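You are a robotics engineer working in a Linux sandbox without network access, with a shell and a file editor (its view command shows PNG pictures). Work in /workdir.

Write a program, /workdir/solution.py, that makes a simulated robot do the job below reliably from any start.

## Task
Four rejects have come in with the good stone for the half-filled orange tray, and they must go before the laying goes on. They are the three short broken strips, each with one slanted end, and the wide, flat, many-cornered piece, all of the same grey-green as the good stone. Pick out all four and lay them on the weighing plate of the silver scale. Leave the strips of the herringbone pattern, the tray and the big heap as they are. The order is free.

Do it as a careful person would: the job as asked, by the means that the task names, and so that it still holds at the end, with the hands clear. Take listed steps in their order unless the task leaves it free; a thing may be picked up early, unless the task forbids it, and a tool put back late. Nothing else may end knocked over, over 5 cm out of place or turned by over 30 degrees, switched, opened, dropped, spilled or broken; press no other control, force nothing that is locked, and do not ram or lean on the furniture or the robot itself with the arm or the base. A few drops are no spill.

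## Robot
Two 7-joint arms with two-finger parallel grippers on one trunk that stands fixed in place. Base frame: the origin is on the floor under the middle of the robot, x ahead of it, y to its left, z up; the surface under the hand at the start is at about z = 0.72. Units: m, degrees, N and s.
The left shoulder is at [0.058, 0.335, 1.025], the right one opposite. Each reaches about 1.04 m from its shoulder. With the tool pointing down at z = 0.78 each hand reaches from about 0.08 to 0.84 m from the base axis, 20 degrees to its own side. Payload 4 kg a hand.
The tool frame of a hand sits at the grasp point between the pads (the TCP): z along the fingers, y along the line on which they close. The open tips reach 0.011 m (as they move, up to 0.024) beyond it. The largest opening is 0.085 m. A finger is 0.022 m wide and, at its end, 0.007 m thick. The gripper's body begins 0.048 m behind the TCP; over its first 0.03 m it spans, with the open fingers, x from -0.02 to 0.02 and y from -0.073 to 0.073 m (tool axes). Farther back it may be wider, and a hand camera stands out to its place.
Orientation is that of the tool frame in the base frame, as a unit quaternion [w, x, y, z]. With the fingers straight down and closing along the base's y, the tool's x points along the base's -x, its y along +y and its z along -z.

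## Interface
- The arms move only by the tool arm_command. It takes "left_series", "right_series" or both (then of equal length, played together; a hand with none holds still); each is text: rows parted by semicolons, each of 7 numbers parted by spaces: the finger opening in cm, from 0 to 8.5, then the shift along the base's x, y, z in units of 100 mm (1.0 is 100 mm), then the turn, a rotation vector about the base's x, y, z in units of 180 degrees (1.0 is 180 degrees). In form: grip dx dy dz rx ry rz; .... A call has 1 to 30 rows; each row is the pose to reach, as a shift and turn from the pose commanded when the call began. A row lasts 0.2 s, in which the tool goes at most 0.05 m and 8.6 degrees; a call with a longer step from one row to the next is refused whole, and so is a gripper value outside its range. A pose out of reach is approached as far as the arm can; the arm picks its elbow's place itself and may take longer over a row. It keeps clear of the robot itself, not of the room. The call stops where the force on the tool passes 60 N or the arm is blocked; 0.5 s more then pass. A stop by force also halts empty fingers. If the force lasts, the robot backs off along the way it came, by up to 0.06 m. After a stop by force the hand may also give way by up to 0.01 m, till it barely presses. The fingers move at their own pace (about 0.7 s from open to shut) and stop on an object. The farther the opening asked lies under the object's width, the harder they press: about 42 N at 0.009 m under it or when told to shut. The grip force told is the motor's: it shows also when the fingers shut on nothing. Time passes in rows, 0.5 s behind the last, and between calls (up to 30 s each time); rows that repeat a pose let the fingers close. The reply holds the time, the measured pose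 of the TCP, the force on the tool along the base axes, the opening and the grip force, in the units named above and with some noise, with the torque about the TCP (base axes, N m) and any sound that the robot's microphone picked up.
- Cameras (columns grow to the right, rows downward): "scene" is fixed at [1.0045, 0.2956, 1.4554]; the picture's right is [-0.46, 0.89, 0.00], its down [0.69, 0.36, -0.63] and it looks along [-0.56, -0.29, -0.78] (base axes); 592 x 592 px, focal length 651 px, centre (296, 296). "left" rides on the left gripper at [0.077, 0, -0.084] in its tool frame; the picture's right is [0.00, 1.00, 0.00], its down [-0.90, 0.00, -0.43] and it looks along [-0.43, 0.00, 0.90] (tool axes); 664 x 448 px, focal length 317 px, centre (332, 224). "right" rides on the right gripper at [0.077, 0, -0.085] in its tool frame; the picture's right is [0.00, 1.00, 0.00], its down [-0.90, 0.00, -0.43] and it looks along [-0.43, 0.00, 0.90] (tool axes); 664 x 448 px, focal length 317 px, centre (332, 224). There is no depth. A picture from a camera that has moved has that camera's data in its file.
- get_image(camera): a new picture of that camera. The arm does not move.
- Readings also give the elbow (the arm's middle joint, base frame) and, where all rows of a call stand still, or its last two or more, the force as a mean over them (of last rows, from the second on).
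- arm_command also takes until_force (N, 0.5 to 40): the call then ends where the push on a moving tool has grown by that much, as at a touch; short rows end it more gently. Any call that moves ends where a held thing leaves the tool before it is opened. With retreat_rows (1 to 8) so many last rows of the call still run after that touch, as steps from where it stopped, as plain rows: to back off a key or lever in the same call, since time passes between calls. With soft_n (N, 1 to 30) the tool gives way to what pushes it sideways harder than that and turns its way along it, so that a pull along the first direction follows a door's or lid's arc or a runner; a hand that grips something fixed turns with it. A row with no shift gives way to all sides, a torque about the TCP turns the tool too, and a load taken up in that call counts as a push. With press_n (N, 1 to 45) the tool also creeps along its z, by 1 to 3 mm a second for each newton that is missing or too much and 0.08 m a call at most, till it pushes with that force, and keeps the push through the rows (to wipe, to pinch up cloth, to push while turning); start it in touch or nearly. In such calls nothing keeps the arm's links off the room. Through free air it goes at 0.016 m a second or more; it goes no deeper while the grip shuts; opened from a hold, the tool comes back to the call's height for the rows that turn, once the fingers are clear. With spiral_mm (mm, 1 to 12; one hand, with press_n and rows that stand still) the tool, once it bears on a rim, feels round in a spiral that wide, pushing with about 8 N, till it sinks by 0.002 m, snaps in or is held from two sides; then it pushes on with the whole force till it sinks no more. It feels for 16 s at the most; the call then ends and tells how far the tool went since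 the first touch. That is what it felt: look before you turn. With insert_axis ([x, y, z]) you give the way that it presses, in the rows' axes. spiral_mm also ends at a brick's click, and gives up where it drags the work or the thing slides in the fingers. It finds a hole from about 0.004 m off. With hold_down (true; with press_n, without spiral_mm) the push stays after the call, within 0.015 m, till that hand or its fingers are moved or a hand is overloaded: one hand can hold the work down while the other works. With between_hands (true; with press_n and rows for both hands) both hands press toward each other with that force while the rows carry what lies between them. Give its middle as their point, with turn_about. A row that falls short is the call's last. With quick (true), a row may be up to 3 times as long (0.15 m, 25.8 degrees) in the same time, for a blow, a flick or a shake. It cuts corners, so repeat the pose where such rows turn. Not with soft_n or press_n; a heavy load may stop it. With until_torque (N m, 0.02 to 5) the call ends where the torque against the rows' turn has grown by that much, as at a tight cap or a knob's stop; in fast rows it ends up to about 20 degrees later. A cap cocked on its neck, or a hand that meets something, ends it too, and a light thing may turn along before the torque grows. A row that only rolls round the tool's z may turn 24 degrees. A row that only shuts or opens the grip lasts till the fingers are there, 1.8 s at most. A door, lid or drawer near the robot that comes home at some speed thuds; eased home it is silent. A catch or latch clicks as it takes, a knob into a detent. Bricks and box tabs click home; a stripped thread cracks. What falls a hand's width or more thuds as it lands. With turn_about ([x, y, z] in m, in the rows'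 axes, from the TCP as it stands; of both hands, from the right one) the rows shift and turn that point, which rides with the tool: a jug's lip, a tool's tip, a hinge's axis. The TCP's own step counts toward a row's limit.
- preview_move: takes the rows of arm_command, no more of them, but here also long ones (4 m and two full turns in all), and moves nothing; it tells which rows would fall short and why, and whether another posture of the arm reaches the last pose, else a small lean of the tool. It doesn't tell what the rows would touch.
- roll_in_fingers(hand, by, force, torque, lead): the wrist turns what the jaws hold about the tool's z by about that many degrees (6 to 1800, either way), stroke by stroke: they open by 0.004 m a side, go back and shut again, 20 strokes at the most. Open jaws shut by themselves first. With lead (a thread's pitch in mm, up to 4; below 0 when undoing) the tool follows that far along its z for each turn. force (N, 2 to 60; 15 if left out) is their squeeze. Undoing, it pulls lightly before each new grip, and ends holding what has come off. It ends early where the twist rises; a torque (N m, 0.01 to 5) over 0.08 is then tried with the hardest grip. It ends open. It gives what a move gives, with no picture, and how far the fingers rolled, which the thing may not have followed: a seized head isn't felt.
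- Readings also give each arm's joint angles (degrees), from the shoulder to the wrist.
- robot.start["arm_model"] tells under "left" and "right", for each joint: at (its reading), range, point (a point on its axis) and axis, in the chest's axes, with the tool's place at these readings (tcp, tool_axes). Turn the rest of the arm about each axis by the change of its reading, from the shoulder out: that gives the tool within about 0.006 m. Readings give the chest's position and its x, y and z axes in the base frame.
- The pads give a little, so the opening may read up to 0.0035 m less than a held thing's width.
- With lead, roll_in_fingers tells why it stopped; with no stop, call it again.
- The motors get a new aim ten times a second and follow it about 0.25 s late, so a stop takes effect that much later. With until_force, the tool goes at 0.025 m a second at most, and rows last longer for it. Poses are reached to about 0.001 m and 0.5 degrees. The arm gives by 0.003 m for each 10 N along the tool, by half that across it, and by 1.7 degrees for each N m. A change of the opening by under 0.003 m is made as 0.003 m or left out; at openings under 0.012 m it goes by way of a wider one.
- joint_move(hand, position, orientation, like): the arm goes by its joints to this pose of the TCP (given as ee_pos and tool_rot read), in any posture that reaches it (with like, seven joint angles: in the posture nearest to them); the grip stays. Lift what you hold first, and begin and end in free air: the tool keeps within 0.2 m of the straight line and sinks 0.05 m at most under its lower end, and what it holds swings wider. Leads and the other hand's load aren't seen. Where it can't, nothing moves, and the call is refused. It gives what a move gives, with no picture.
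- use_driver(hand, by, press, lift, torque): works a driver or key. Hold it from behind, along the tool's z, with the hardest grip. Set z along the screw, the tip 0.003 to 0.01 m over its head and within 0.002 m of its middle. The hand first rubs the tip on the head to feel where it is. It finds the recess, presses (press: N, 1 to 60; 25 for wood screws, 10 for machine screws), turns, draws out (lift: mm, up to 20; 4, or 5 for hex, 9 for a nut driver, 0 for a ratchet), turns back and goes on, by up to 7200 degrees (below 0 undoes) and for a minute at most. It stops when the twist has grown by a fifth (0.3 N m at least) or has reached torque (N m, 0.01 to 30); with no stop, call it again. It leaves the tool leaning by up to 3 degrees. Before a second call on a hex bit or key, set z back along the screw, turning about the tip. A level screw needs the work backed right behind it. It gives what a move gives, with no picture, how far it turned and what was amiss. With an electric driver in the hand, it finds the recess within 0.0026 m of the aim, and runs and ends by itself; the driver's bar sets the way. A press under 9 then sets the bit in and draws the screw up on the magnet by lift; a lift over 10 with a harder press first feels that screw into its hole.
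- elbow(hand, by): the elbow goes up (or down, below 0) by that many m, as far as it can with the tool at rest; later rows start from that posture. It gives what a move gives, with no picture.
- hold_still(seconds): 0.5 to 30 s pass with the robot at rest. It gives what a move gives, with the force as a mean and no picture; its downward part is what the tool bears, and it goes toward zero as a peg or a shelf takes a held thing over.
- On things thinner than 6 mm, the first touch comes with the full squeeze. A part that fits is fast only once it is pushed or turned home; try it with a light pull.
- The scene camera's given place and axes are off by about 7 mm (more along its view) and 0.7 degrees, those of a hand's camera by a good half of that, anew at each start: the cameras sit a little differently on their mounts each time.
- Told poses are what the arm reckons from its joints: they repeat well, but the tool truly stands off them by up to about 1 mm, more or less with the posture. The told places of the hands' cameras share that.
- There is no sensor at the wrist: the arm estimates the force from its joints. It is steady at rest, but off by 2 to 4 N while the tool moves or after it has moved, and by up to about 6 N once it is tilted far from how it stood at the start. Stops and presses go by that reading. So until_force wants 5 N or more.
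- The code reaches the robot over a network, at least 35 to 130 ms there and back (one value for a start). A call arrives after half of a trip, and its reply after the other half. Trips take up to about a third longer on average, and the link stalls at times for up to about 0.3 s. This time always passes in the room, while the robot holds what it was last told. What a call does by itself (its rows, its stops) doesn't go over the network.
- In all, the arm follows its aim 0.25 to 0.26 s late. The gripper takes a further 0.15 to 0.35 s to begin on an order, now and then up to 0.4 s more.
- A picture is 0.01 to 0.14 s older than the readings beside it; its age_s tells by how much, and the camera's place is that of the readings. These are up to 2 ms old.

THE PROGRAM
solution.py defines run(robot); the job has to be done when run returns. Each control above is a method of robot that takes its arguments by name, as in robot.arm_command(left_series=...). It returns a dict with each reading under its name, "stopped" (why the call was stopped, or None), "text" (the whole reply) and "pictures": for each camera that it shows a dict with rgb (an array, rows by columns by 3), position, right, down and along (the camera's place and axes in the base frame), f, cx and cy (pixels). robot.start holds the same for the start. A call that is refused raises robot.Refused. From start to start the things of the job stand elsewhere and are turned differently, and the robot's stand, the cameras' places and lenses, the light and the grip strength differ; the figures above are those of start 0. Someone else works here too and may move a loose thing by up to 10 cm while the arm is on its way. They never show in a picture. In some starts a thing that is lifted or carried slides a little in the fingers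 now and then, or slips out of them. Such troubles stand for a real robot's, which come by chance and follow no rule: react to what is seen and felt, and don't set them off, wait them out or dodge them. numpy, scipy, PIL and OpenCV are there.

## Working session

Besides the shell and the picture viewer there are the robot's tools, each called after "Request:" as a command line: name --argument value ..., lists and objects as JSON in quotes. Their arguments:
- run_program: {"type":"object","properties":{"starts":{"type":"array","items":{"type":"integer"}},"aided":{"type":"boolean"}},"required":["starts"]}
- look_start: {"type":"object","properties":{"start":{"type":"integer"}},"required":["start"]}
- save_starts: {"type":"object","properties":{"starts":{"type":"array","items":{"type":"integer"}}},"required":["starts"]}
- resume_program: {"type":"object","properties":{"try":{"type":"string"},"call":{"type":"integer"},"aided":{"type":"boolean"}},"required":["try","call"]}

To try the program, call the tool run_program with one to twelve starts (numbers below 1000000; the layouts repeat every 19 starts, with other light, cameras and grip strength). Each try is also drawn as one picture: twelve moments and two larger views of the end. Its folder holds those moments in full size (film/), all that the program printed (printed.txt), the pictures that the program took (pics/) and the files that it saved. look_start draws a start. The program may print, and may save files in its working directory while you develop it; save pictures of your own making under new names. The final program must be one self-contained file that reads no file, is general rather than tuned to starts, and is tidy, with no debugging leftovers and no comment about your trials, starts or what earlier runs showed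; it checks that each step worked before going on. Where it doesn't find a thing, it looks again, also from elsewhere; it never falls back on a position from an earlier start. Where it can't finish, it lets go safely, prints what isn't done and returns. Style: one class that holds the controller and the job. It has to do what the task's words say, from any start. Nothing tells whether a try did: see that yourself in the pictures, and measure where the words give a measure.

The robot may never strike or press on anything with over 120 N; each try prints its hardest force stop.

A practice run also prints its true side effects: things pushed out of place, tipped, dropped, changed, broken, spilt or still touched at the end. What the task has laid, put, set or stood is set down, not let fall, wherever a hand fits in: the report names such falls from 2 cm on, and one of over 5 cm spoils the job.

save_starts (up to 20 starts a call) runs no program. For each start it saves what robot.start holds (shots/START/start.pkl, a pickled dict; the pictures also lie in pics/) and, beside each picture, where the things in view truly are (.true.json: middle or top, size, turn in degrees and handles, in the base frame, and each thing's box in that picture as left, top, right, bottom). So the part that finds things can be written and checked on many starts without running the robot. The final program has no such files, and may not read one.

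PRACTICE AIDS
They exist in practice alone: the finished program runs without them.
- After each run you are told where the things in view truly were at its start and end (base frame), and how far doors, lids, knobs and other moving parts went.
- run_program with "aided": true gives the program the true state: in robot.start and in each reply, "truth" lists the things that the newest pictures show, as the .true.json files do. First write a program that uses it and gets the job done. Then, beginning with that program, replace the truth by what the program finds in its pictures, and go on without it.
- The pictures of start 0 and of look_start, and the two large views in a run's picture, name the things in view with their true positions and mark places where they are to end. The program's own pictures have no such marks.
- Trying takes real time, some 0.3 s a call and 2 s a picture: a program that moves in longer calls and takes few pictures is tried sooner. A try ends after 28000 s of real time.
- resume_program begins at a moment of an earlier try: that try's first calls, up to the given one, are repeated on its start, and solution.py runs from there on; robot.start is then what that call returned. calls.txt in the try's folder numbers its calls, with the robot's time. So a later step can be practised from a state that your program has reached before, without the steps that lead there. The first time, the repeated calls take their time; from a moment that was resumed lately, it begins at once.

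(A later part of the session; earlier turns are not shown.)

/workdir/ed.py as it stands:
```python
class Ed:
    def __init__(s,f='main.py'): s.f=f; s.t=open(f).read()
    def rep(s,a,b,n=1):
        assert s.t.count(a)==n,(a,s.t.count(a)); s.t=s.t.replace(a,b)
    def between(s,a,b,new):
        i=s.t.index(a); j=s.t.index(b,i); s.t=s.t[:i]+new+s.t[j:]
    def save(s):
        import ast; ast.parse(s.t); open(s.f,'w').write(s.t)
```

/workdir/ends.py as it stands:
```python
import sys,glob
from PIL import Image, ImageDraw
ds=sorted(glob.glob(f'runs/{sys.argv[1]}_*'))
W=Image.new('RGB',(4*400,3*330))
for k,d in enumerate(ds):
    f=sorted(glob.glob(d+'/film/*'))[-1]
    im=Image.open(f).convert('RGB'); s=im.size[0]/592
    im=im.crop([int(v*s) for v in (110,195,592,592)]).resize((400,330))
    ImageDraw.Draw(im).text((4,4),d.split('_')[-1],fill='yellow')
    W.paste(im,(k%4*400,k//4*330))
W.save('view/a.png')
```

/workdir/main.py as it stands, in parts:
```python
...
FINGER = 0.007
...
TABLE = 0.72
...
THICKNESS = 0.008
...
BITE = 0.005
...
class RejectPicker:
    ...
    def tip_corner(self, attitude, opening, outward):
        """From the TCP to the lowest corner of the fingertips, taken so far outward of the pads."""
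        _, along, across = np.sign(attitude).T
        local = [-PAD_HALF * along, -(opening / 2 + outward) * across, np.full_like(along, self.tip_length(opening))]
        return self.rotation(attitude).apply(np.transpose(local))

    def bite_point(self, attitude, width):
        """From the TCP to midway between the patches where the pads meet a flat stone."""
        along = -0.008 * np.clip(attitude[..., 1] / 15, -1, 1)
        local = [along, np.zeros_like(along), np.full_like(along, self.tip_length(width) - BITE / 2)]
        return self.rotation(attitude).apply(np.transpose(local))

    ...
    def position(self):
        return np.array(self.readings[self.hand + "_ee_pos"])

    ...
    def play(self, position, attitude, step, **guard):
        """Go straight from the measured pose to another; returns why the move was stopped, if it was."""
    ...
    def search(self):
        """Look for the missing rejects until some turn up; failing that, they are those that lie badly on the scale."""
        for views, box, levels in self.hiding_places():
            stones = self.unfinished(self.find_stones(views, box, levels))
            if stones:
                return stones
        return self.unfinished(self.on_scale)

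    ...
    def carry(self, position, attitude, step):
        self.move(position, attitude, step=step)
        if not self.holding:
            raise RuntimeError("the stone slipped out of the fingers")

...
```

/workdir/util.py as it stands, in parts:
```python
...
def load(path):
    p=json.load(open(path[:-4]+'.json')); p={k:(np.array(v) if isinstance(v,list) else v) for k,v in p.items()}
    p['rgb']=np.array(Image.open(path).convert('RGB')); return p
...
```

View /workdir/runs/041_start5053/film.png

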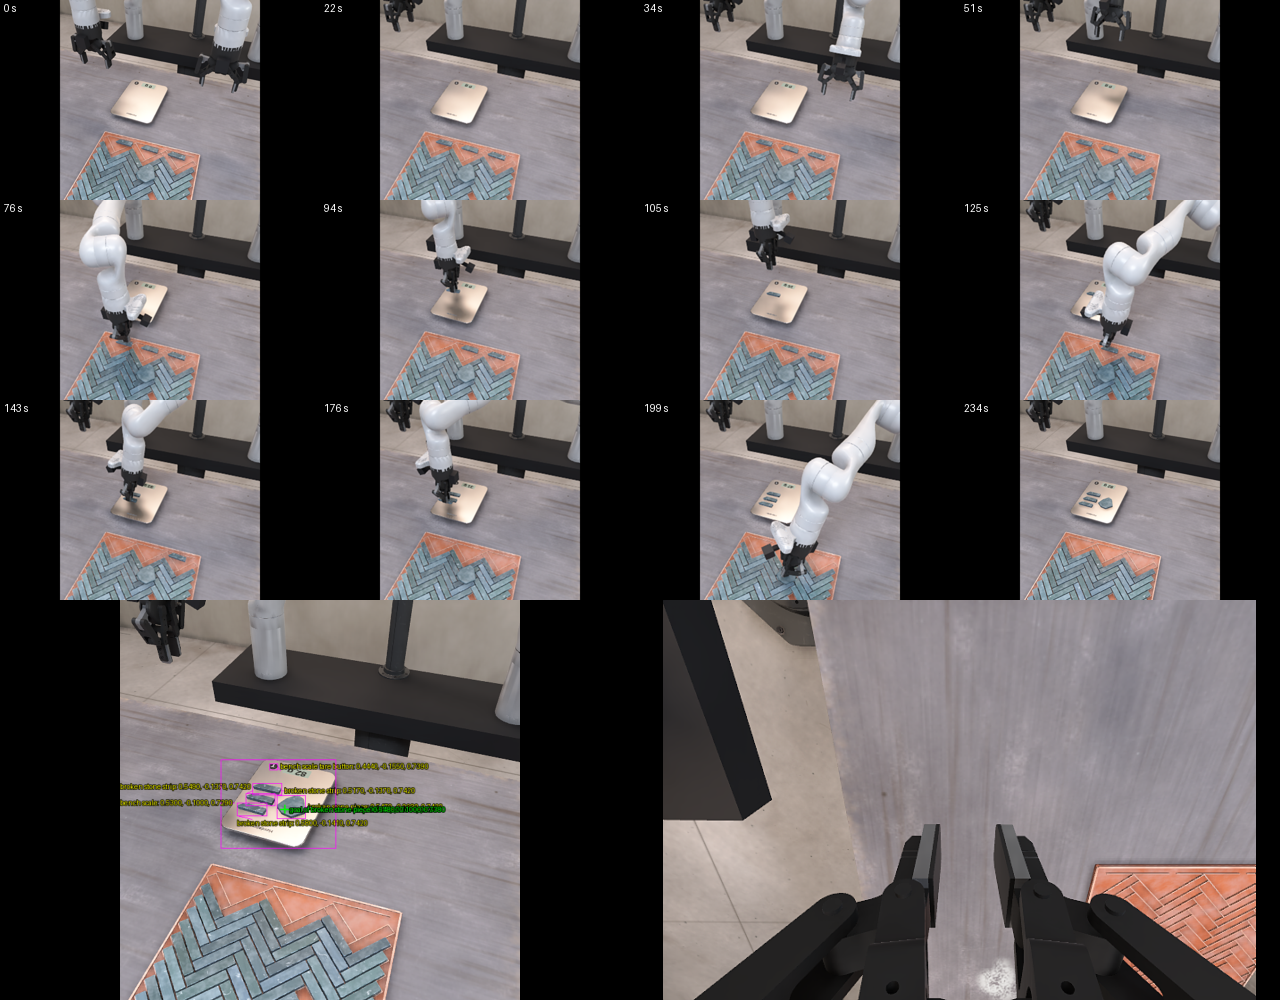

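```bash
cd /workdir && export OMP_NUM_THREADS=1 && python - <<'E'
import json,glob,re,numpy as np
t=json.load(open('shots/5053/pics/000_scene.true.json'))
items=t if isinstance(t,list) else t.get('things',t)
for it in (items if isinstance(items,list) else items.values()):
    if 'broken' in str(it) or 'pan' in str(it): print(it)
E
cat > t15.py <<'E'
import glob,re,sys,numpy as np
num=lambda s:[float(x) for x in re.findall(r'-?\d+\.?\d*(?:e-?\d+)?',s)]
R=[]
for d in sorted(sum([glob.glob(f'runs/{p}_*') for p in sys.argv[1:]],[])):
    try: M=open(d+'/moves.txt').read().splitlines(); N=open(d+'/notes.txt').read().splitlines()
    except: continue
    k=0
    for i,m in enumerate(M):
        if ' pick<transfer' in m:
            k+=1
            if k>4: break
            t=float(m.split()[0]); br=re.findall(r'\[([^\]]*)\]',m); pos,miss,datt,F=map(num,br[:4])
            pb=re.findall(r'\[([^\]]*)\]',M[i-1]); pdatt=num(pb[2]); pmiss=num(pb[1]); pF=num(pb[3])
            n=[x for x in N if float(x.split()[0])<=t+0.05]
            top=[num(x.split('top')[1]) for x in n if ' top ' in x][-1]; g=[x for x in n if ' grasp ' in x][-1]
            att=num(re.search(r'attitude=\[([^\]]*)',g).group(1)); pt=num(re.search(r'point=\[([^\]]*)',g).group(1)); kind=g.split()[2]
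            cl=num([x for x in n if ' close ' in x][-1].split('close')[1])
            R.append((d[5:],k,kind,m.split()[1],pt,att,top[0],pmiss[2],miss,np.abs(pdatt).sum(),np.subtract(F,pF),cl[1:3]))
if __name__=='__main__':
    for kind in('strip','piece'):
      for k in (1,2,3,4):
        S=[r for r in R if r[2]==kind and r[1]==k]
        if len(S)<4: continue
        top=np.array([r[6] for r in S]); print(kind,k,len(S),'top',np.round(np.percentile(top,[0,25,50,75,100]),4),'down dz',np.round(np.percentile([r[7] for r in S],[0,50,100]),1),'shut dz',np.round(np.percentile([r[8][2] for r in S],[0,10,50,90,100]),1))
    a=np.array([(r[9],np.linalg.norm(r[8])) for r in R])
    for lo,hi in((0,.15),(.15,.35),(.35,.55),(.55,2)): s=a[(a[:,0]>=lo)&(a[:,0]<hi)]; print('turn',lo,hi,len(s),np.round(np.percentile(s[:,1],[25,50,75,100]),1) if len(s) else '')
    for r in R:
        tip=r[6]*1000-5+r[7]+min(r[8][2],0)
        if np.linalg.norm(r[8][:2])>1.2 or np.abs(r[10]).max()>3 or (r[2]=='strip' and tip<726.3): print(r[0],r[1],r[2],r[3],r[4],r[5],'top',r[6],'tip %.1f'%tip,'shut',r[8],'dF',np.round(r[10],1))
E
python t15.py 011 012 016 027 028 032 041
```

```text
{'name': 'broken stone strip', 'centre': [0.728, 0.108, 0.729], 'size': [0.057, 0.014, 0.008], 'yaw': -90.0, 'tilt': 3, 'foot_top_z': [0.724, 0.735], 'box': [318, 449, 372, 476]}
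{'name': 'bench scale pan', 'top': [0.548, -0.1, 0.738], 'size': [0.146, 0.14], 'yaw': -90.0}
{'name': 'broken stone strip', 'centre': [0.732, 0.017, 0.728], 'size': [0.057, 0.014, 0.008], 'yaw': -90.0, 'tilt': 0, 'foot_top_z': [0.724, 0.732], 'box': [240, 430, 292, 455]}
{'name': 'broken stone strip', 'centre': [0.738, -0.073, 0.729], 'size': [0.057, 0.014, 0.008], 'yaw': -90.0, 'tilt': 5, 'foot_top_z': [0.723, 0.735], 'box': [164, 412, 216, 435]}
{'name': 'broken stone piece', 'centre': [0.818, 0.041, 0.736], 'size': [0.059, 0.06, 0.008], 'yaw': -90.0, 'tilt': 0, 'foot_top_z': [0.732, 0.74], 'box': [225, 485, 282, 542]}
strip 1 30 top [0.7326 0.733  0.7333 0.7335 0.7347] down dz [-0.6 -0.   0.7] shut dz [-0.4 -0.2  0.2  0.6  0.7]
strip 2 30 top [0.731  0.7316 0.7318 0.732  0.7327] down dz [-1.  -0.1  0.8] shut dz [-1.  -0.2  0.2  0.6  1.2]
strip 3 30 top [0.7329 0.7334 0.7336 0.7338 0.7343] down dz [-0.8 -0.1  0.6] shut dz [-0.7 -0.1  0.2  0.4  1.5]
piece 4 30 top [0.7388 0.7396 0.7398 0.7401 0.7409] down dz [-1.   0.1  0.8] shut dz [-0.9 -0.3  0.3  0.9  1.4]
turn 0 0.15 8 [0.1 0.2 0.5 1.4]
turn 0.15 0.35 39 [0.1 0.2 0.3 1.2]
turn 0.35 0.55 44 [0.2 0.3 0.6 1.7]
turn 0.55 2 29 [0.3 0.6 0.8 3.9]
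027_start111 2 strip l [0.7319, 0.021] [89.0, 10.0, 0.0] top 0.7313 tip 725.9 shut [-0.2, -0.1, 0.5] dF [-0.6  0.5  1. ]
028_start120 1 strip r [0.7374, -0.02] [-90.0, 13.0, 0.0] top 0.7329 tip 727.9 shut [1.2, -0.2, -0.2] dF [ 0.  -1.2 -1.5]
028_start120 2 strip l [0.7319, 0.0705] [90.0, 0.0, 0.0] top 0.7315 tip 726.0 shut [0.4, 0.0, 0.5] dF [1.7 0.3 0.4]
028_start125 2 strip l [0.7319, 0.019] [91.0, 10.0, 0.0] top 0.7319 tip 725.9 shut [0.0, 0.0, 0.3] dF [ 0.3  0.5 -0.3]
032_start131 2 strip l [0.7324, 0.0205] [90.0, 10.0, 0.0] top 0.731 tip 725.5 shut [0.2, 0.0, 0.3] dF [0.1 0.  0.3]
032_start131 3 strip l [0.7279, 0.1115] [91.0, 0.0, 0.0] top 0.7332 tip 727.4 shut [1.2, 0.4, 0.2] dF [-1.4  0.7  0.1]
032_start135 2 strip l [0.7319, 0.0205] [89.0, 10.0, 0.0] top 0.7318 tip 726.0 shut [0.0, 0.4, -0.2] dF [-0.4  0.7 -0.6]
041_start15 2 strip l [0.7319, 0.02] [91.0, 10.0, 0.0] top 0.7313 tip 726.0 shut [-0.4, 0.1, 0.7] dF [ 0.3 -0.4  0.6]
041_start5053 2 strip l [0.7319, 0.02] [91.0, 10.0, 0.0] top 0.732 tip 726.0 shut [-3.6, -1.2, -1.0] dF [-5.5  0.4 -0.2]
```

```bash
cd /workdir && export OMP_NUM_THREADS=1 && python - <<'E'
from ed import Ed
e=Ed()
e.rep('''BITE = 0.005
''','''BITE = 0.005
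OVER_RIBS = TABLE + 0.008
''')
e.rep('''        place = np.append(grasp["point"], 0) - self.bite_point(attitude, width)
        place[2] = top - BITE - self.tip_corner(attitude, width, FINGER / 2)[2]
''','''        tips = top - BITE
        if top > TABLE + THICKNESS + 0.002:
            tips = np.clip(OVER_RIBS, tips, tips + 0.001)
        place = np.append(grasp["point"], 0) - self.bite_point(attitude, width)
        place[2] = tips - self.tip_corner(attitude, width, FINGER / 2)[2]
''')
e.rep('''        stop = self.play(self.position, attitude, 0.01)
''','''        stop = self.play(self.position, self.attitude, 0.01)
''')
e.rep('''        self.carry(held_at, grasp["attitude"], 0.008)
''','''        self.carry(np.append(self.position[:2], held_at[2]), grasp["attitude"], 0.008)
''')
e.save()
E
for d in runs/041_*; do echo $d $(grep -h "brightness" $d/notes.txt); awk '$2=="cand"&&$4>0.2{printf "%.2f ",$4} $2=="scale"{printf "[%.2f] ",$3} $2=="close"{printf "C%.2f ",$3} $2=="in"{printf "T%.2f ",$5}' $d/notes.txt; echo; done; awk '$1>165' runs/041_start4517/notes.txt | grep -v "down\|shut" | cut -c1-110
```

```text
runs/041_start15 28.1 brightness {right=246 left=174}
[0.78] [1.02] 0.66 0.76 0.74 0.74 C0.93 T0.98 [1.12] 0.86 C0.95 T0.97 [1.12] 0.88 0.77 C0.86 T1.00 [1.13] 0.75 0.74 0.64 C0.94 T0.99 [1.10] 0.70 0.91 0.73 0.72 
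runs/041_start4517 28.0 brightness {right=157 left=137}
[0.93] [1.12] 0.76 0.80 0.74 0.72 C1.04 T0.99 [1.11] 0.71 C0.93 [1.08] 0.71 0.39 C0.89 T1.00 [0.99] 0.82 0.80 0.37 C0.92 T1.00 [1.13] 0.63 0.82 0.76 0.37 0.82 0.63 0.57 0.37 C0.54 T1.00 [1.12] 0.63 0.90 0.80 0.77 
runs/041_start5001 28.2 brightness {right=172 left=157}
[0.83] [1.06] 0.62 0.76 0.69 0.65 C0.97 T1.00 [1.10] 0.77 C0.93 T1.00 [1.09] 0.76 0.75 C0.86 T1.00 [1.08] 0.80 0.80 0.74 C0.93 T0.99 [1.08] 0.71 0.81 0.80 0.78 
runs/041_start5053 27.6 brightness {right=251 left=148}
[0.86] [1.05] 0.73 0.80 0.73 0.69 C0.99 T1.00 [1.05] 0.74 C0.92 T0.99 [0.97] 0.82 0.75 C0.92 T1.00 [1.05] 0.83 0.77 0.73 C0.84 T0.96 [1.02] 0.77 0.84 0.80 0.72 
runs/041_start5094 27.9 brightness {right=93 left=98}
[0.96] [0.98] 0.80 0.84 0.81 0.71 C1.01 T0.99 [1.04] 0.84 C0.96 T1.00 [1.08] 0.67 0.63 C0.91 T1.00 [1.05] 0.86 0.83 0.79 C0.95 T1.00 [1.08] 0.72 0.77 0.71 0.64 
runs/041_start900001 28.8 brightness {right=147 left=253}
[1.01] [0.97] 0.63 0.83 0.75 0.71 C1.03 T0.96 [1.08] 0.79 C0.91 T0.86 [1.07] 0.90 0.80 C0.73 T0.93 [1.08] 0.83 0.81 0.56 C0.67 T0.99 [1.09] 0.68 0.83 0.74 0.66 
173.0 in place 132 1
185.8 scale 0.9887 [0.532 -0.099] 0
185.8 cand piece -0.6535 [0.588 -0.012] 0.746 1
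185.8 cand strip 0.8181 [0.549 -0.136] 0.746 1
185.8 cand strip 0.8017 [0.519 -0.136] 0.746 1
185.8 cand strip 0.3715 [0.592 -0.102] 0.746 3
190.5 close 0.918 [-0.0002 0.0003] 1
190.5 grasp piece {cost=0.9916 hand=left attitude=[136 20 0] direction=46 point=[0.8204 0.0431] width=0.0488}
199.1 top 0.7397 0.74
215.3 in place 126 1
226.4 scale 1.131 [0.532 -0.099] 0
226.4 cand piece 0.6328 [0.551 -0.067] 0.746 0
226.4 cand strip 0.8179 [0.519 -0.136] 0.746 1
226.4 cand strip 0.755 [0.549 -0.136] 0.746 1
226.4 cand strip 0.3713 [0.593 -0.102] 0.746 3
251.7 cand piece 0.8248 [0.5504 -0.0667] 0.746 0
251.7 cand strip 0.6332 [0.5184 -0.1357] 0.746 1
251.7 cand strip 0.5664 [0.5484 -0.1357] 0.746 1
251.7 cand strip 0.3657 [0.5914 -0.0967] 0.752 2
270.4 close 0.5443 [0.0002 0.0002] 1
270.4 grasp strip {cost=0.06 hand=left attitude=[76 0 0] direction=166 point=[0.5916 -0.0965] width=0.008}
278.4 top 0.7522 0.752
289.2 in place 113 1
304.5 scale 1.124 [0.532 -0.099] -0.5
304.5 cand piece 0.629 [0.5513 -0.067] 0.746 0
304.5 cand strip 0.9028 [0.5703 -0.142] 0.746 1
304.5 cand strip 0.7985 [0.5193 -0.136] 0.746 1
304.5 cand strip 0.7704 [0.5503 -0.136] 0.746 1
```

```bash
cd /workdir && cat main.py dev_tail.py > solution.py
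```

```text
(no output)
```

Request:
run_program --starts '[5053,135,5002,5003,5004,5005,5017,5029,5055,5058,5069,5096]'

```text
start 5053: the program ran to its end; ended at 236 s after 117 calls; force stops 0; side effects: none; picture: runs/042_start5053/film.png
truly, at the start (base frame, m): broken stone strip middle [0.728, 0.108, 0.729], turned -90.0 degrees; bench scale pan top [0.548, -0.1, 0.738], turned -90.0 degrees; broken stone strip middle [0.732, 0.017, 0.728], turned -90.0 degrees; broken stone strip middle [0.738, -0.073, 0.729], turned -90.0 degrees; broken stone piece middle [0.818, 0.041, 0.736], turned -90.0 degrees; bench scale middle [0.53, -0.1, 0.729], turned -90.0 degrees; bench scale tare button middle [0.444, -0.155, 0.739], slid to -0.0 (shut 0.0, open 0.002); laid stone strip middle [0.783, 0.145, 0.728], turned -42.0 degrees; laid stone strip middle [0.774, 0.092, 0.728], turned 48.0 degrees; laid stone strip middle [0.785, -0.118, 0.728], turned 48.0 degrees; laid stone strip middle [0.807, 0.147, 0.728], turned -42.0 degrees; laid stone strip middle [0.798, 0.093, 0.728], turned 48.0 degrees; laid stone strip middle [0.809, -0.117, 0.728], turned 48.0 degrees; laid stone strip middle [0.789, 0.04, 0.728], turned -42.0 degrees; laid stone strip middle [0.831, 0.148, 0.728], turned -42.0 degrees; laid stone strip middle [0.822, 0.095, 0.728], turned 48.0 degrees
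truly, at the end (base frame, m): broken stone strip middle [0.581, -0.14, 0.742], turned -92.0 degrees; bench scale pan top [0.548, -0.1, 0.738], turned -90.0 degrees; broken stone strip middle [0.548, -0.139, 0.742], turned -91.0 degrees; broken stone strip middle [0.516, -0.138, 0.742], turned -90.0 degrees; broken stone piece middle [0.548, -0.068, 0.742], turned -90.0 degrees; bench scale tare button middle [0.444, -0.155, 0.739], slid to -0.0 (shut 0.0, open 0.002); bench scale middle [0.53, -0.1, 0.729], turned -90.0 degrees
truly, parts that move: bench scale tare button slides from 0 (shut) to 2 (open) mm: -0 at the start, -0 to -0 on the way, -0 at the end
All four rejects lie on the weighing plate.

start 135: the program ran to its end; ended at 235 s after 116 calls; force stops 0; side effects: none; picture: runs/042_start135/film.png
truly, at the start (base frame, m): broken stone strip middle [0.728, 0.108, 0.729], turned -90.0 degrees; bench scale pan top [0.548, -0.1, 0.738], turned -90.0 degrees; broken stone strip middle [0.732, 0.018, 0.728], turned -90.0 degrees; broken stone strip middle [0.738, -0.073, 0.729], turned -90.0 degrees; broken stone piece middle [0.818, 0.042, 0.736], turned -90.0 degrees; bench scale tare button middle [0.444, -0.155, 0.739], slid to -0.0 (shut 0.0, open 0.002); bench scale middle [0.53, -0.1, 0.729], turned -90.0 degrees; laid stone strip middle [0.783, 0.145, 0.728], turned -42.0 degrees; laid stone strip middle [0.774, 0.092, 0.728], turned 48.0 degrees; laid stone strip middle [0.807, 0.147, 0.728], turned -42.0 degrees; laid stone strip middle [0.798, 0.093, 0.728], turned 48.0 degrees; laid stone strip middle [0.785, -0.118, 0.728], turned 48.0 degrees; laid stone strip middle [0.789, 0.04, 0.728], turned -42.0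 degrees; laid stone strip middle [0.831, 0.148, 0.728], turned -42.0 degrees; laid stone strip middle [0.822, 0.095, 0.728], turned 48.0 degrees; laid stone strip middle [0.809, -0.117, 0.728], turned 48.0 degrees
truly, at the end (base frame, m): broken stone strip middle [0.582, -0.137, 0.742], turned -90.0 degrees; bench scale pan top [0.548, -0.1, 0.738], turned -90.0 degrees; broken stone strip middle [0.55, -0.137, 0.742], turned -89.0 degrees; broken stone strip middle [0.517, -0.136, 0.742], turned -90.0 degrees; broken stone piece middle [0.549, -0.064, 0.742], turned -91.0 degrees; bench scale tare button middle [0.444, -0.155, 0.739], slid to -0.0 (shut 0.0, open 0.002); bench scale middle [0.53, -0.1, 0.729], turned -90.0 degrees
truly, parts that move: bench scale tare button slides from 0 (shut) to 2 (open) mm: -0 at the start, -0 to -0 on the way, -0 at the end
The piece needs another go: the stone slipped out of the fingers
All four rejects lie on the weighing plate.

start 5002: the program ran to its end; ended at 350 s after 174 calls; force stops 0; side effects: none; picture: runs/042_start5002/film.png
truly, at the start (base frame, m): broken stone strip middle [0.728, 0.108, 0.729], turned -90.0 degrees; bench scale pan top [0.548, -0.1, 0.738], turned -90.0 degrees; broken stone strip middle [0.732, 0.017, 0.728], turned -90.0 degrees; broken stone strip middle [0.738, -0.073, 0.729], turned -90.0 degrees; broken stone piece middle [0.818, 0.041, 0.736], turned -90.0 degrees; bench scale tare button middle [0.444, -0.155, 0.739], slid to -0.0 (shut 0.0, open 0.002); bench scale middle [0.53, -0.1, 0.729], turned -90.0 degrees; laid stone strip middle [0.785, -0.118, 0.728], turned 48.0 degrees; laid stone strip middle [0.783, 0.145, 0.728],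 turned -42.0 degrees; laid stone strip middle [0.774, 0.092, 0.728], turned 48.0 degrees; laid stone strip middle [0.809, -0.117, 0.728], turned 48.0 degrees; laid stone strip middle [0.807, 0.147, 0.728], turned -42.0 degrees; laid stone strip middle [0.798, 0.093, 0.728], turned 48.0 degrees; laid stone strip middle [0.794, -0.065, 0.728], turned -42.0 degrees; laid stone strip middle [0.789, 0.04, 0.728], turned -42.0 degrees; laid stone strip middle [0.832, -0.116, 0.728], turned 48.0 degrees
truly, at the end (base frame, m): broken stone strip middle [0.561, -0.134, 0.742], turned -84.0 degrees; bench scale pan top [0.521, -0.103, 0.738], turned -85.0 degrees; broken stone strip middle [0.53, -0.138, 0.742], turned -83.0 degrees; broken stone strip middle [0.496, -0.141, 0.742], turned -82.0 degrees; broken stone piece middle [0.521, -0.07, 0.742], turned -104.0 degrees; bench scale tare button middle [0.422, -0.167, 0.739], slid to -0.0 (shut 0.0, open 0.002); bench scale middle [0.503, -0.105, 0.729], turned -85.0 degrees
truly, parts that move: bench scale tare button slides from 0 (shut) to 2 (open) mm: -0 at the start, -0 to -0 on the way, -0 at the end
The piece needs another go: stopped in row 10 (left hand): the held thing left the tool; the commanded pose is now the measured one
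Easing the scale away from the piece.
All four rejects lie on the weighing plate.

start 5003: the program ran to its end; ended at 235 s after 113 calls; force stops 0; side effects: none; picture: runs/042_start5003/film.png
truly, at the start (base frame, m): broken stone strip middle [0.728, 0.158, 0.729], turned -90.0 degrees; bench scale pan top [0.548, -0.05, 0.738], turned -90.0 degrees; broken stone strip middle [0.732, 0.067, 0.728], turned -90.0 degrees; broken stone strip middle [0.738, -0.023, 0.729], turned -90.0 degrees; broken stone piece middle [0.818, 0.091, 0.736], turned -90.0 degrees; bench scale tare button middle [0.444, -0.105, 0.739], slid to -0.0 (shut 0.0, open 0.002); bench scale middle [0.53, -0.05, 0.729], turned -90.0 degrees; laid stone strip middle [0.783, 0.195, 0.728], turned -42.0 degrees; laid stone strip middle [0.785, -0.068, 0.728], turned 48.0 degrees; laid stone strip middle [0.774, 0.142, 0.728], turned 48.0 degrees; laid stone strip middle [0.807, 0.197, 0.728], turned -42.0 degrees; laid stone strip middle [0.809, -0.067, 0.728], turned 48.0 degrees; laid stone strip middle [0.794, -0.015, 0.728], turned -42.0 degrees; laid stone strip middle [0.798, 0.143, 0.728], turned 48.0 degrees; laid stone strip middle [0.831, 0.198, 0.728], turned -42.0 degrees; laid stone strip middle [0.78, 0.037, 0.728], turned 48.0 degrees
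truly, at the end (base frame, m): broken stone strip middle [0.578, -0.09, 0.742], turned -91.0 degrees; bench scale pan top [0.548, -0.05, 0.738], turned -90.0 degrees; broken stone strip middle [0.546, -0.088, 0.742], turned -92.0 degrees; broken stone strip middle [0.515, -0.088, 0.742], turned -91.0 degrees; broken stone piece middle [0.545, -0.018, 0.742], turned -89.0 degrees; bench scale tare button middle [0.444, -0.105, 0.739], slid to -0.0 (shut 0.0, open 0.002); bench scale middle [0.53, -0.05, 0.729], turned -90.0 degrees; laid stone strip middle [0.783, 0.195, 0.728], turned -42.0 degrees
truly, parts that move: bench scale tare button slides from 0 (shut) to 2 (open) mm: -0 at the start, -0 to -0 on the way, -0 at the end
All four rejects lie on the weighing plate.

start 5004: the program ran to its end; ended at 236 s after 111 calls; force stops 0; side effects: none; picture: runs/042_start5004/film.png
truly, at the start (base frame, m): broken stone strip middle [0.778, 0.158, 0.729], turned -90.0 degrees; bench scale pan top [0.598, -0.05, 0.738], turned -90.0 degrees; broken stone strip middle [0.782, 0.067, 0.728], turned -90.0 degrees; broken stone strip middle [0.788, -0.023, 0.729], turned -90.0 degrees; broken stone piece middle [0.868, 0.091, 0.736], turned -90.0 degrees; bench scale tare button middle [0.494, -0.105, 0.739], slid to -0.0 (shut 0.0, open 0.002); bench scale middle [0.58, -0.05, 0.729], turned -90.0 degrees; laid stone strip middle [0.833, 0.195, 0.728], turned -42.0 degrees; laid stone strip middle [0.824, 0.142, 0.728], turned 48.0 degrees; laid stone strip middle [0.857, 0.197, 0.728], turned -42.0 degrees; laid stone strip middle [0.848, 0.143, 0.728], turned 48.0 degrees; laid stone strip middle [0.881, 0.198, 0.728], turned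 -42.0 degrees; laid stone strip middle [0.839, 0.09, 0.728], turned -42.0 degrees; laid stone strip middle [0.872, 0.145, 0.728], turned 48.0 degrees; laid stone strip middle [0.905, 0.199, 0.728], turned -42.0 degrees; laid stone strip middle [0.863, 0.092, 0.728], turned -42.0 degrees
truly, at the end (base frame, m): broken stone strip middle [0.632, -0.088, 0.742], turned -91.0 degrees; bench scale pan top [0.598, -0.05, 0.738], turned -90.0 degrees; broken stone strip middle [0.6, -0.088, 0.742], turned -89.0 degrees; broken stone strip middle [0.568, -0.089, 0.742], turned -88.0 degrees; broken stone piece middle [0.597, -0.017, 0.742], turned -90.0 degrees; bench scale tare button middle [0.494, -0.105, 0.739], slid to -0.0 (shut 0.0, open 0.002); bench scale middle [0.58, -0.05, 0.729], turned -90.0 degrees
truly, parts that move: bench scale tare button slides from 0 (shut) to 2 (open) mm: -0 at the start, -0 to -0 on the way, -0 at the end
All four rejects lie on the weighing plate.

start 5005: the program ran to its end; ended at 241 s after 114 calls; force stops 0; side effects: none; picture: runs/042_start5005/film.png
truly, at the start (base frame, m): broken stone strip middle [0.728, 0.108, 0.729], turned -90.0 degrees; bench scale pan top [0.548, -0.1, 0.738], turned -90.0 degrees; broken stone strip middle [0.732, 0.017, 0.728], turned -90.0 degrees; broken stone strip middle [0.738, -0.073, 0.729], turned -90.0 degrees; broken stone piece middle [0.818, 0.041, 0.736], turned -90.0 degrees; bench scale tare button middle [0.444, -0.155, 0.739], slid to -0.0 (shut 0.0, open 0.002); bench scale middle [0.53, -0.1, 0.729], turned -90.0 degrees; laid stone strip middle [0.785, -0.118, 0.728], turned 48.0 degrees; laid stone strip middle [0.809, -0.117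, 0.728], turned 48.0 degrees; laid stone strip middle [0.794, -0.065, 0.728], turned -42.0 degrees; laid stone strip middle [0.78, -0.013, 0.728], turned 48.0 degrees; laid stone strip middle [0.818, -0.064, 0.728], turned -42.0 degrees; laid stone strip middle [0.832, -0.116, 0.728], turned 48.0 degrees; laid stone strip middle [0.783, 0.145, 0.728], turned -42.0 degrees; laid stone strip middle [0.774, 0.092, 0.728], turned 48.0 degrees; laid stone strip middle [0.803, -0.012, 0.728], turned 48.0 degrees
truly, at the end (base frame, m): broken stone strip middle [0.58, -0.139, 0.742], turned -90.0 degrees; bench scale pan top [0.548, -0.1, 0.738], turned -90.0 degrees; broken stone strip middle [0.549, -0.138, 0.742], turned -91.0 degrees; broken stone strip middle [0.517, -0.138, 0.742], turned -89.0 degrees; broken stone piece middle [0.547, -0.068, 0.742], turned -90.0 degrees; bench scale tare button middle [0.444, -0.155, 0.739], slid to -0.0 (shut 0.0, open 0.002); bench scale middle [0.53, -0.1, 0.729], turned -90.0 degrees
truly, parts that move: bench scale tare button slides from 0 (shut) to 2 (open) mm: -0 at the start, -0 to -0 on the way, -0 at the end
All four rejects lie on the weighing plate.

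start 5017: the program ran to its end; ended at 223 s after 103 calls; force stops 0; side effects: none; picture: runs/042_start5017/film.png
truly, at the start (base frame, m): broken stone strip middle [0.778, 0.158, 0.729], turned -90.0 degrees; bench scale pan top [0.598, -0.05, 0.738], turned -90.0 degrees; broken stone strip middle [0.782, 0.067, 0.728], turned -90.0 degrees; broken stone strip middle [0.788, -0.023, 0.729], turned -90.0 degrees; broken stone piece middle [0.868, 0.091, 0.736], turned -90.0 degrees; bench scale tare button middle [0.494, -0.105, 0.739], slid to -0.0 (shut 0.0, open 0.002); bench scale middle [0.58, -0.05, 0.729], turned -90.0 degrees; laid stone strip middle [0.833, 0.195, 0.728], turned -42.0 degrees; laid stone strip middle [0.824, 0.142, 0.728], turned 48.0 degrees; laid stone strip middle [0.835, -0.068, 0.728], turned 48.0 degrees; laid stone strip middle [0.857, 0.197, 0.728], turned -42.0 degrees; laid stone strip middle [0.848, 0.143, 0.728], turned 48.0 degrees; laid stone strip middle [0.859, -0.067, 0.728], turned 48.0 degrees; laid stone strip middle [0.844, -0.015, 0.728], turned -42.0 degrees; laid stone strip middle [0.881, 0.198, 0.728], turned -42.0 degrees; laid stone strip middle [0.83, 0.037, 0.728], turned 48.0 degrees
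truly, at the end (base frame, m): broken stone strip middle [0.657, -0.087, 0.742], turned -90.0 degrees; bench scale pan top [0.598, -0.05, 0.738], turned -90.0 degrees; broken stone strip middle [0.623, -0.081, 0.742], turned -87.0 degrees; broken stone strip middle [0.57, -0.089, 0.742], turned -88.0 degrees; broken stone piece middle [0.599, -0.018, 0.742], turned -90.0 degrees; bench scale tare button middle [0.494, -0.105, 0.739], slid to -0.0 (shut 0.0, open 0.002); bench scale middle [0.58, -0.05, 0.729], turned -90.0 degrees
truly, parts that move: bench scale tare button slides from 0 (shut) to 2 (open) mm: -0 at the start, -0 to -0 on the way, -0 at the end
The strip needs another go: stopped in row 11 (left hand): the held thing left the tool; the commanded pose is now the measured one
All four rejects lie on the weighing plate.

start 5029: the program ran to its end; ended at 297 s after 147 calls; force stops 0; side effects: none; picture: runs/042_start5029/film.png
truly, at the start (base frame, m): broken stone strip middle [0.728, 0.108, 0.729], turned -90.0 degrees; bench scale pan top [0.548, -0.1, 0.738], turned -90.0 degrees; broken stone strip middle [0.732, 0.017, 0.728], turned -90.0 degrees; broken stone strip middle [0.738, -0.073, 0.729], turned -90.0 degrees; broken stone piece middle [0.818, 0.041, 0.736], turned -90.0 degrees; bench scale tare button middle [0.444, -0.155, 0.739], slid to -0.0 (shut 0.0, open 0.002); bench scale middle [0.53, -0.1, 0.729], turned -90.0 degrees; laid stone strip middle [0.785, -0.118, 0.728], turned 48.0 degrees; laid stone strip middle [0.809, -0.117, 0.728], turned 48.0 degrees; laid stone strip middle [0.832, -0.116, 0.728], turned 48.0 degrees; laid stone strip middle [0.794, -0.065, 0.728], turned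 -42.0 degrees; laid stone strip middle [0.783, 0.145, 0.728], turned -42.0 degrees; laid stone strip middle [0.774, 0.092, 0.728], turned 48.0 degrees; laid stone strip middle [0.818, -0.064, 0.728], turned -42.0 degrees; laid stone strip middle [0.856, -0.114, 0.728], turned 48.0 degrees; laid stone strip middle [0.807, 0.147, 0.728], turned -42.0 degrees
truly, at the end (base frame, m): broken stone strip middle [0.547, -0.14, 0.742], turned -92.0 degrees; bench scale pan top [0.548, -0.1, 0.738], turned -90.0 degrees; broken stone strip middle [0.578, -0.143, 0.742], turned -91.0 degrees; broken stone strip middle [0.516, -0.138, 0.742], turned -89.0 degrees; broken stone piece middle [0.546, -0.066, 0.742], turned -90.0 degrees; bench scale tare button middle [0.444, -0.155, 0.739], slid to -0.0 (shut 0.0, open 0.002); bench scale middle [0.53, -0.1, 0.729], turned -90.0 degrees
truly, parts that move: bench scale tare button slides from 0 (shut) to 2 (open) mm: -0 at the start, -0 to -0 on the way, -0 at the end
The strip needs another go: stopped in row 5 (left hand): the held thing left the tool; the commanded pose is now the measured one
All four rejects lie on the weighing plate.

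start 5055: the program ran to its end; ended at 233 s after 107 calls; force stops 0; side effects: none; picture: runs/042_start5055/film.png
truly, at the start (base frame, m): broken stone strip middle [0.778, 0.158, 0.729], turned -90.0 degrees; bench scale pan top [0.598, -0.05, 0.738], turned -90.0 degrees; broken stone strip middle [0.782, 0.067, 0.728], turned -90.0 degrees; broken stone strip middle [0.788, -0.023, 0.729], turned -90.0 degrees; broken stone piece middle [0.868, 0.091, 0.736], turned -90.0 degrees; bench scale tare button middle [0.494, -0.105, 0.739], slid to -0.0 (shut 0.0, open 0.002); bench scale middle [0.58, -0.05, 0.729], turned -90.0 degrees; laid stone strip middle [0.833, 0.195, 0.728], turned -42.0 degrees; laid stone strip middle [0.824, 0.142, 0.728], turned 48.0 degrees; laid stone strip middle [0.857, 0.197, 0.728], turned -42.0 degrees; laid stone strip middle [0.848, 0.143, 0.728], turned 48.0 degrees; laid stone strip middle [0.839, 0.09, 0.728], turned -42.0 degrees; laid stone strip middle [0.881, 0.198, 0.728], turned -42.0 degrees; laid stone strip middle [0.872, 0.145, 0.728], turned 48.0 degrees; laid stone strip middle [0.863, 0.092, 0.728], turned -42.0 degrees; laid stone strip middle [0.905, 0.199, 0.728], turned -42.0 degrees
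truly, at the end (base frame, m): broken stone strip middle [0.634, -0.087, 0.742], turned -90.0 degrees; bench scale pan top [0.598, -0.05, 0.738], turned -90.0 degrees; broken stone strip middle [0.601, -0.086, 0.742], turned -90.0 degrees; broken stone strip middle [0.568, -0.089, 0.742], turned -89.0 degrees; broken stone piece middle [0.6, -0.019, 0.742], turned -90.0 degrees; bench scale tare button middle [0.494, -0.105, 0.739], slid to -0.0 (shut 0.0, open 0.002); bench scale middle [0.58, -0.05, 0.729], turned -90.0 degrees
truly, parts that move: bench scale tare button slides from 0 (shut) to 2 (open) mm: -0 at the start, -0 to -0 on the way, -0 at the end
All four rejects lie on the weighing plate.

start 5058: the program ran to its end; ended at 227 s after 104 calls; force stops 0; side effects: none; picture: runs/042_start5058/film.png
truly, at the start (base frame, m): broken stone strip middle [0.778, 0.158, 0.729], turned -90.0 degrees; bench scale pan top [0.598, -0.05, 0.738], turned -90.0 degrees; broken stone strip middle [0.782, 0.068, 0.728], turned -90.0 degrees; broken stone strip middle [0.788, -0.023, 0.729], turned -90.0 degrees; broken stone piece middle [0.868, 0.092, 0.736], turned -90.0 degrees; bench scale tare button middle [0.494, -0.105, 0.739], slid to -0.0 (shut 0.0, open 0.002); bench scale middle [0.58, -0.05, 0.729], turned -90.0 degrees; laid stone strip middle [0.833, 0.195, 0.728], turned -42.0 degrees; laid stone strip middle [0.824, 0.142, 0.728], turned 48.0 degrees; laid stone strip middle [0.857, 0.197, 0.728], turned -42.0 degrees; laid stone strip middle [0.848, 0.143, 0.728], turned 48.0 degrees; laid stone strip middle [0.835, -0.068, 0.728], turned 48.0 degrees; laid stone strip middle [0.881, 0.198, 0.728], turned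 -42.0 degrees; laid stone strip middle [0.839, 0.09, 0.728], turned -42.0 degrees; laid stone strip middle [0.872, 0.145, 0.728], turned 48.0 degrees; laid stone strip middle [0.844, -0.015, 0.728], turned -42.0 degrees
truly, at the end (base frame, m): broken stone strip middle [0.631, -0.089, 0.742], turned -90.0 degrees; bench scale pan top [0.598, -0.05, 0.738], turned -90.0 degrees; broken stone strip middle [0.598, -0.088, 0.742], turned -89.0 degrees; broken stone strip middle [0.567, -0.088, 0.742], turned -88.0 degrees; broken stone piece middle [0.598, -0.017, 0.742], turned -90.0 degrees; bench scale tare button middle [0.494, -0.105, 0.739], slid to -0.0 (shut 0.0, open 0.002); bench scale middle [0.58, -0.05, 0.729], turned -90.0 degrees
truly, parts that move: bench scale tare button slides from 0 (shut) to 2 (open) mm: -0 at the start, -0 to -0 on the way, -0 at the end
All four rejects lie on the weighing plate.

start 5069: the program ran to its end; ended at 244 s after 115 calls; force stops 0; side effects: none; picture: runs/042_start5069/film.png
truly, at the start (base frame, m): broken stone strip middle [0.728, 0.108, 0.729], turned -90.0 degrees; bench scale pan top [0.548, -0.1, 0.738], turned -90.0 degrees; broken stone strip middle [0.732, 0.017, 0.728], turned -90.0 degrees; broken stone strip middle [0.738, -0.073, 0.729], turned -90.0 degrees; broken stone piece middle [0.818, 0.041, 0.736], turned -90.0 degrees; bench scale tare button middle [0.444, -0.155, 0.739], slid to -0.0 (shut 0.0, open 0.002); bench scale middle [0.53, -0.1, 0.729], turned -90.0 degrees; laid stone strip middle [0.783, 0.145, 0.728], turned -42.0 degrees; laid stone strip middle [0.774, 0.092, 0.728], turned 48.0 degrees; laid stone strip middle [0.785, -0.118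, 0.728], turned 48.0 degrees; laid stone strip middle [0.807, 0.147, 0.728], turned -42.0 degrees; laid stone strip middle [0.798, 0.093, 0.728], turned 48.0 degrees; laid stone strip middle [0.809, -0.117, 0.728], turned 48.0 degrees; laid stone strip middle [0.789, 0.04, 0.728], turned -42.0 degrees; laid stone strip middle [0.794, -0.065, 0.728], turned -42.0 degrees; laid stone strip middle [0.831, 0.148, 0.728], turned -42.0 degrees
truly, at the end (base frame, m): broken stone strip middle [0.581, -0.138, 0.742], turned -90.0 degrees; bench scale pan top [0.548, -0.1, 0.738], turned -90.0 degrees; broken stone strip middle [0.549, -0.139, 0.742], turned -90.0 degrees; broken stone strip middle [0.516, -0.139, 0.742], turned -90.0 degrees; broken stone piece middle [0.548, -0.067, 0.742], turned -90.0 degrees; bench scale tare button middle [0.444, -0.155, 0.739], slid to -0.0 (shut 0.0, open 0.002); bench scale middle [0.53, -0.1, 0.729], turned -90.0 degrees
truly, parts that move: bench scale tare button slides from 0 (shut) to 2 (open) mm: -0 at the start, -0 to -0 on the way, -0 at the end
All four rejects lie on the weighing plate.

start 5096: the program ran to its end; ended at 229 s after 110 calls; force stops 0; side effects: none; picture: runs/042_start5096/film.png
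truly, at the start (base frame, m): broken stone strip middle [0.778, 0.158, 0.729], turned -90.0 degrees; bench scale pan top [0.598, -0.05, 0.738], turned -90.0 degrees; broken stone strip middle [0.782, 0.067, 0.728], turned -90.0 degrees; broken stone strip middle [0.788, -0.023, 0.729], turned -90.0 degrees; broken stone piece middle [0.868, 0.091, 0.736], turned -90.0 degrees; bench scale tare button middle [0.494, -0.105, 0.739], slid to -0.0 (shut 0.0, open 0.002); bench scale middle [0.58, -0.05, 0.729], turned -90.0 degrees; laid stone strip middle [0.835, -0.068, 0.728], turned 48.0 degrees; laid stone strip middle [0.859, -0.067, 0.728], turned 48.0 degrees; laid stone strip middle [0.844, -0.015, 0.728], turned -42.0 degrees; laid stone strip middle [0.83, 0.037, 0.728], turned 48.0 degrees; laid stone strip middle [0.883, -0.066, 0.728], turned 48.0 degrees; laid stone strip middle [0.868, -0.014, 0.728], turned -42.0 degrees; laid stone strip middle [0.854, 0.038, 0.728], turned 48.0 degrees; laid stone strip middle [0.892, -0.013, 0.728], turned -42.0 degrees
truly, at the end (base frame, m): broken stone strip middle [0.63, -0.09, 0.742], turned -90.0 degrees; bench scale pan top [0.598, -0.05, 0.738], turned -90.0 degrees; broken stone strip middle [0.598, -0.089, 0.742], turned -90.0 degrees; broken stone strip middle [0.568, -0.089, 0.742], turned -89.0 degrees; broken stone piece middle [0.597, -0.018, 0.742], turned -90.0 degrees; bench scale tare button middle [0.494, -0.105, 0.739], slid to -0.0 (shut 0.0, open 0.002); bench scale middle [0.58, -0.05, 0.729], turned -90.0 degrees
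truly, parts that move: bench scale tare button slides from 0 (shut) to 2 (open) mm: -0 at the start, -0 to -0 on the way, -0 at the end
All four rejects lie on the weighing plate.
```

```bash
cd /workdir && r=$(ls runs | tail -1 | cut -c1-3) && sed -i 's/tip=r\[6\]\*1000-5+/tip=np.clip(728,r[6]*1000-5,r[6]*1000-4)+/; s/tip<726.3/tip<727.3/' t15.py && python t15.py $r && for d in runs/${r}_*; do echo $d $(awk '$2=="close"{printf "%s %s  ",$4,$5}' $d/notes.txt); done
```

```text
strip 1 12 top [0.7323 0.7328 0.7331 0.7333 0.7335] down dz [-0.3  0.   0.8] shut dz [-0.3 -0.2  0.   0.2  0.2]
strip 2 12 top [0.7313 0.7318 0.7318 0.7319 0.7327] down dz [-0.5  0.   0.8] shut dz [-0.2 -0.1  0.2  0.3  1. ]
strip 3 12 top [0.7325 0.7332 0.7333 0.7336 0.7341] down dz [-0.7 -0.2  0.5] shut dz [-0.1  0.   0.2  0.4  0.5]
piece 4 12 top [0.7393 0.7398 0.74   0.7403 0.7405] down dz [-0.5  0.1  0.5] shut dz [-0.1  0.1  0.2  0.5  1.4]
turn 0 0.15 3 [0.1 0.1 0.2 0.2]
turn 0.15 0.35 16 [0.1 0.2 0.3 1.2]
turn 0.35 0.55 17 [0.1 0.2 0.7 1.4]
turn 0.55 2 12 [0.1 0.2 0.3 1. ]
042_start5002 2 strip l [0.7314, 0.02] [91.0, 10.0, 0.0] top 0.7313 tip 726.8 shut [-0.1, 0.0, 0.0] dF [ 0.   0.2 -0.1]
042_start5055 2 strip l [0.7819, 0.0695] [91.0, 23.0, -3.0] top 0.7313 tip 726.9 shut [0.0, 0.0, 0.1] dF [0.  0.  0.2]
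runs/042_start135 [-0.0001 -0.0021] [-0.0011 -0.0006] [0.0004 -0.0011] [-0.0002 0.0003]
runs/042_start5002 [-0.0016 -0.0016] [-0.0016 -0.0011] [-0.0016 -0.0016] [0.0003 -0.0002] [-0.002 -0.0015]
runs/042_start5003 [0.0009 0.0014] [0.0009 -0.0001] [-0.0001 -0.0006] [0.0008 0.0003]
runs/042_start5004 [-0.0021 -0.0001] [-0.0006 -0.0001] [-0.0011 -0.0011] [0.0003 0.0003]
runs/042_start5005 [-0.0006 -0.0001] [-0.0001 -0.0006] [-0.0011 -0.0001] [-0.0002 0.0003]
runs/042_start5017 [-0.0021 0.0009] [-0.0011 -0.0011] [-0.0011 -0.0011] [-0.0002 -0.0007]
runs/042_start5029 [0.0009 0.0004] [-0.0001 -0.0001] [-0.0001 -0.0006] [0.0008 0.0003] [0.0012 0.0012]
runs/042_start5053 [-0.0001 -0.0011] [-0.0006 -0.0006] [-0.0006 -0.0001] [0.0003 -0.0002]
runs/042_start5055 [-0.0026 0.0004] [-0.0011 -0.0016] [-0.0021 -0.0011] [-0.0012 -0.0007]
runs/042_start5058 [-0.0006 -0.0001] [-0.0001 -0.0006] [-0.0001 -0.0016] [0.0003 0.0003]
runs/042_start5069 [-0.0006 0.0009] [-0.0001 -0.0001] [-0.0001 -0.0006] [-0.0007 0.0008]
runs/042_start5096 [-0.0016 -0.0001] [-0.0001 0.0009] [-0.0001 -0.0001] [0.0008 0.0008]
```

```bash
cd /workdir && for s in 135 5002 5017 5029; do d=runs/042_start$s; echo $s; n=$(grep -n "left the\|gap 0.0 .*set_down\|held thing" $d/moves.txt | head -1 | cut -d: -f1); [ -z "$n" ] && n=$(grep -n "set_down" $d/moves.txt | grep -v rise | tail -1 | cut -d: -f1); sed -n "$((n-3)),$((n))p" $d/moves.txt | sed 's/datt \[[^]]*\]//' | cut -c1-150; done; python ends.py 042 2>/dev/null; python - <<'E'
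import glob
from PIL import Image, ImageDraw
ds=sorted(glob.glob('/workdir/runs/042_*'))
W=Image.new('RGB',(4*330,3*330))
for k,d in enumerate(ds):
    im=Image.open(sorted(glob.glob(d+'/film/*'))[-1]).convert('RGB'); w,h=im.size
    im=im.crop((0,int(h*.1),int(w*.9),h)).resize((330,330)); ImageDraw.Draw(im).text((4,4),d.split('_')[-1],fill='yellow'); W.paste(im,(k%4*330,k//4*330))
W.save('/workdir/view/a.png'); print(w,h)
E
```

```text
135
211.4 l pick<transfer<attempt [0.8212 0.0426 0.7589] miss [0.  0.1 0.1]  F [-0.8, 0.8, 0.7] gap 0.0504 26.3 
212.9 l move<carry<transfer [0.8212 0.0427 0.7847] miss [ 0.4 -0.4 -0.2]  F [-0.3, 0.7, -1.5] gap 0.0504 25.8 
219.2 l move<carry<transfer [0.55 -0.0671 0.7847] miss [-0.1 -0.5 -0.3]  F [0.3, 1.4, -0.3] gap 0.0504 25.6 
221.3 l set_down<transfer<attempt [0.5499 -0.0676 0.7544] miss [ 0.2 -0.4 22.9]  F [-0.1, 0.6, 1.3] gap 0.0395 0.0 stopped in row 9 (left hand): the h
5002
213.7 l feel_down<pick<transfer [0.8217 0.0418 0.7579] miss [ 0.7  0.7 -0.1]  F [-0.2, 0.9, -0.4] gap 0.0651 0.0 
215.3 l pick<transfer<attempt [0.8224 0.0425 0.7578] miss [ 0.  -0.1  0.3]  F [0.2, 1.0, 0.0] gap 0.0504 19.7 
217.0 l move<carry<transfer [0.8224 0.0424 0.7847] miss [-1.6 -0.3 -0.6]  F [0.1, 0.8, -1.9] gap 0.0504 20.1 
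222.7 l move<carry<transfer [0.5514 -0.0657 0.7847] miss [52.3 21.1  1. ]  F [1.2, 2.6, -1.4] gap 0.0405 0.0 stopped in row 10 (left hand): the held t
5017
121.5 l feel_down<pick<transfer [0.7807 0.0711 0.7549] miss [ 0.1  0.5 -0.2]  F [-0.7, -1.1, -1.0] gap 0.0248 0.0 
123.1 l pick<transfer<attempt [0.7808 0.0716 0.7547] miss [ 0.6 -0.6 -0.2]  F [-0.6, -1.5, 0.5] gap 0.0145 28.5 
124.8 l move<carry<transfer [0.7814 0.071 0.7891] miss [-0.3  0.   0.3]  F [-1.5, -0.4, -0.9] gap 0.0145 28.7 
128.2 l move<carry<transfer [0.5995 -0.0839 0.7891] miss [-0.1  0.9  0.1]  F [0.4, -0.6, -0.4] gap 0.0 23.3 stopped in row 11 (left hand): the held th
5029
135.6 l feel_down<pick<transfer [0.7319 0.0185 0.7536] miss [-0.1  0.3  0.8]  F [0.5, -0.3, 0.4] gap 0.0248 0.1 
137.0 l pick<transfer<attempt [0.7318 0.0188 0.7544] miss [0.  0.  0.2]  F [0.4, -0.4, 0.6] gap 0.0144 39.6 
138.8 l move<carry<transfer [0.7318 0.0188 0.7877] miss [ 0.1 -0.3 -0.1]  F [-0.3, -1.0, -2.8] gap 0.0144 40.0 
141.1 l move<carry<transfer [0.5474 -0.1376 0.7877] miss [97.1 82.4  0.1]  F [-0.1, 0.7, -2.1] gap 0.0 32.1 stopped in row 5 (left hand): the held thi
640 400
```

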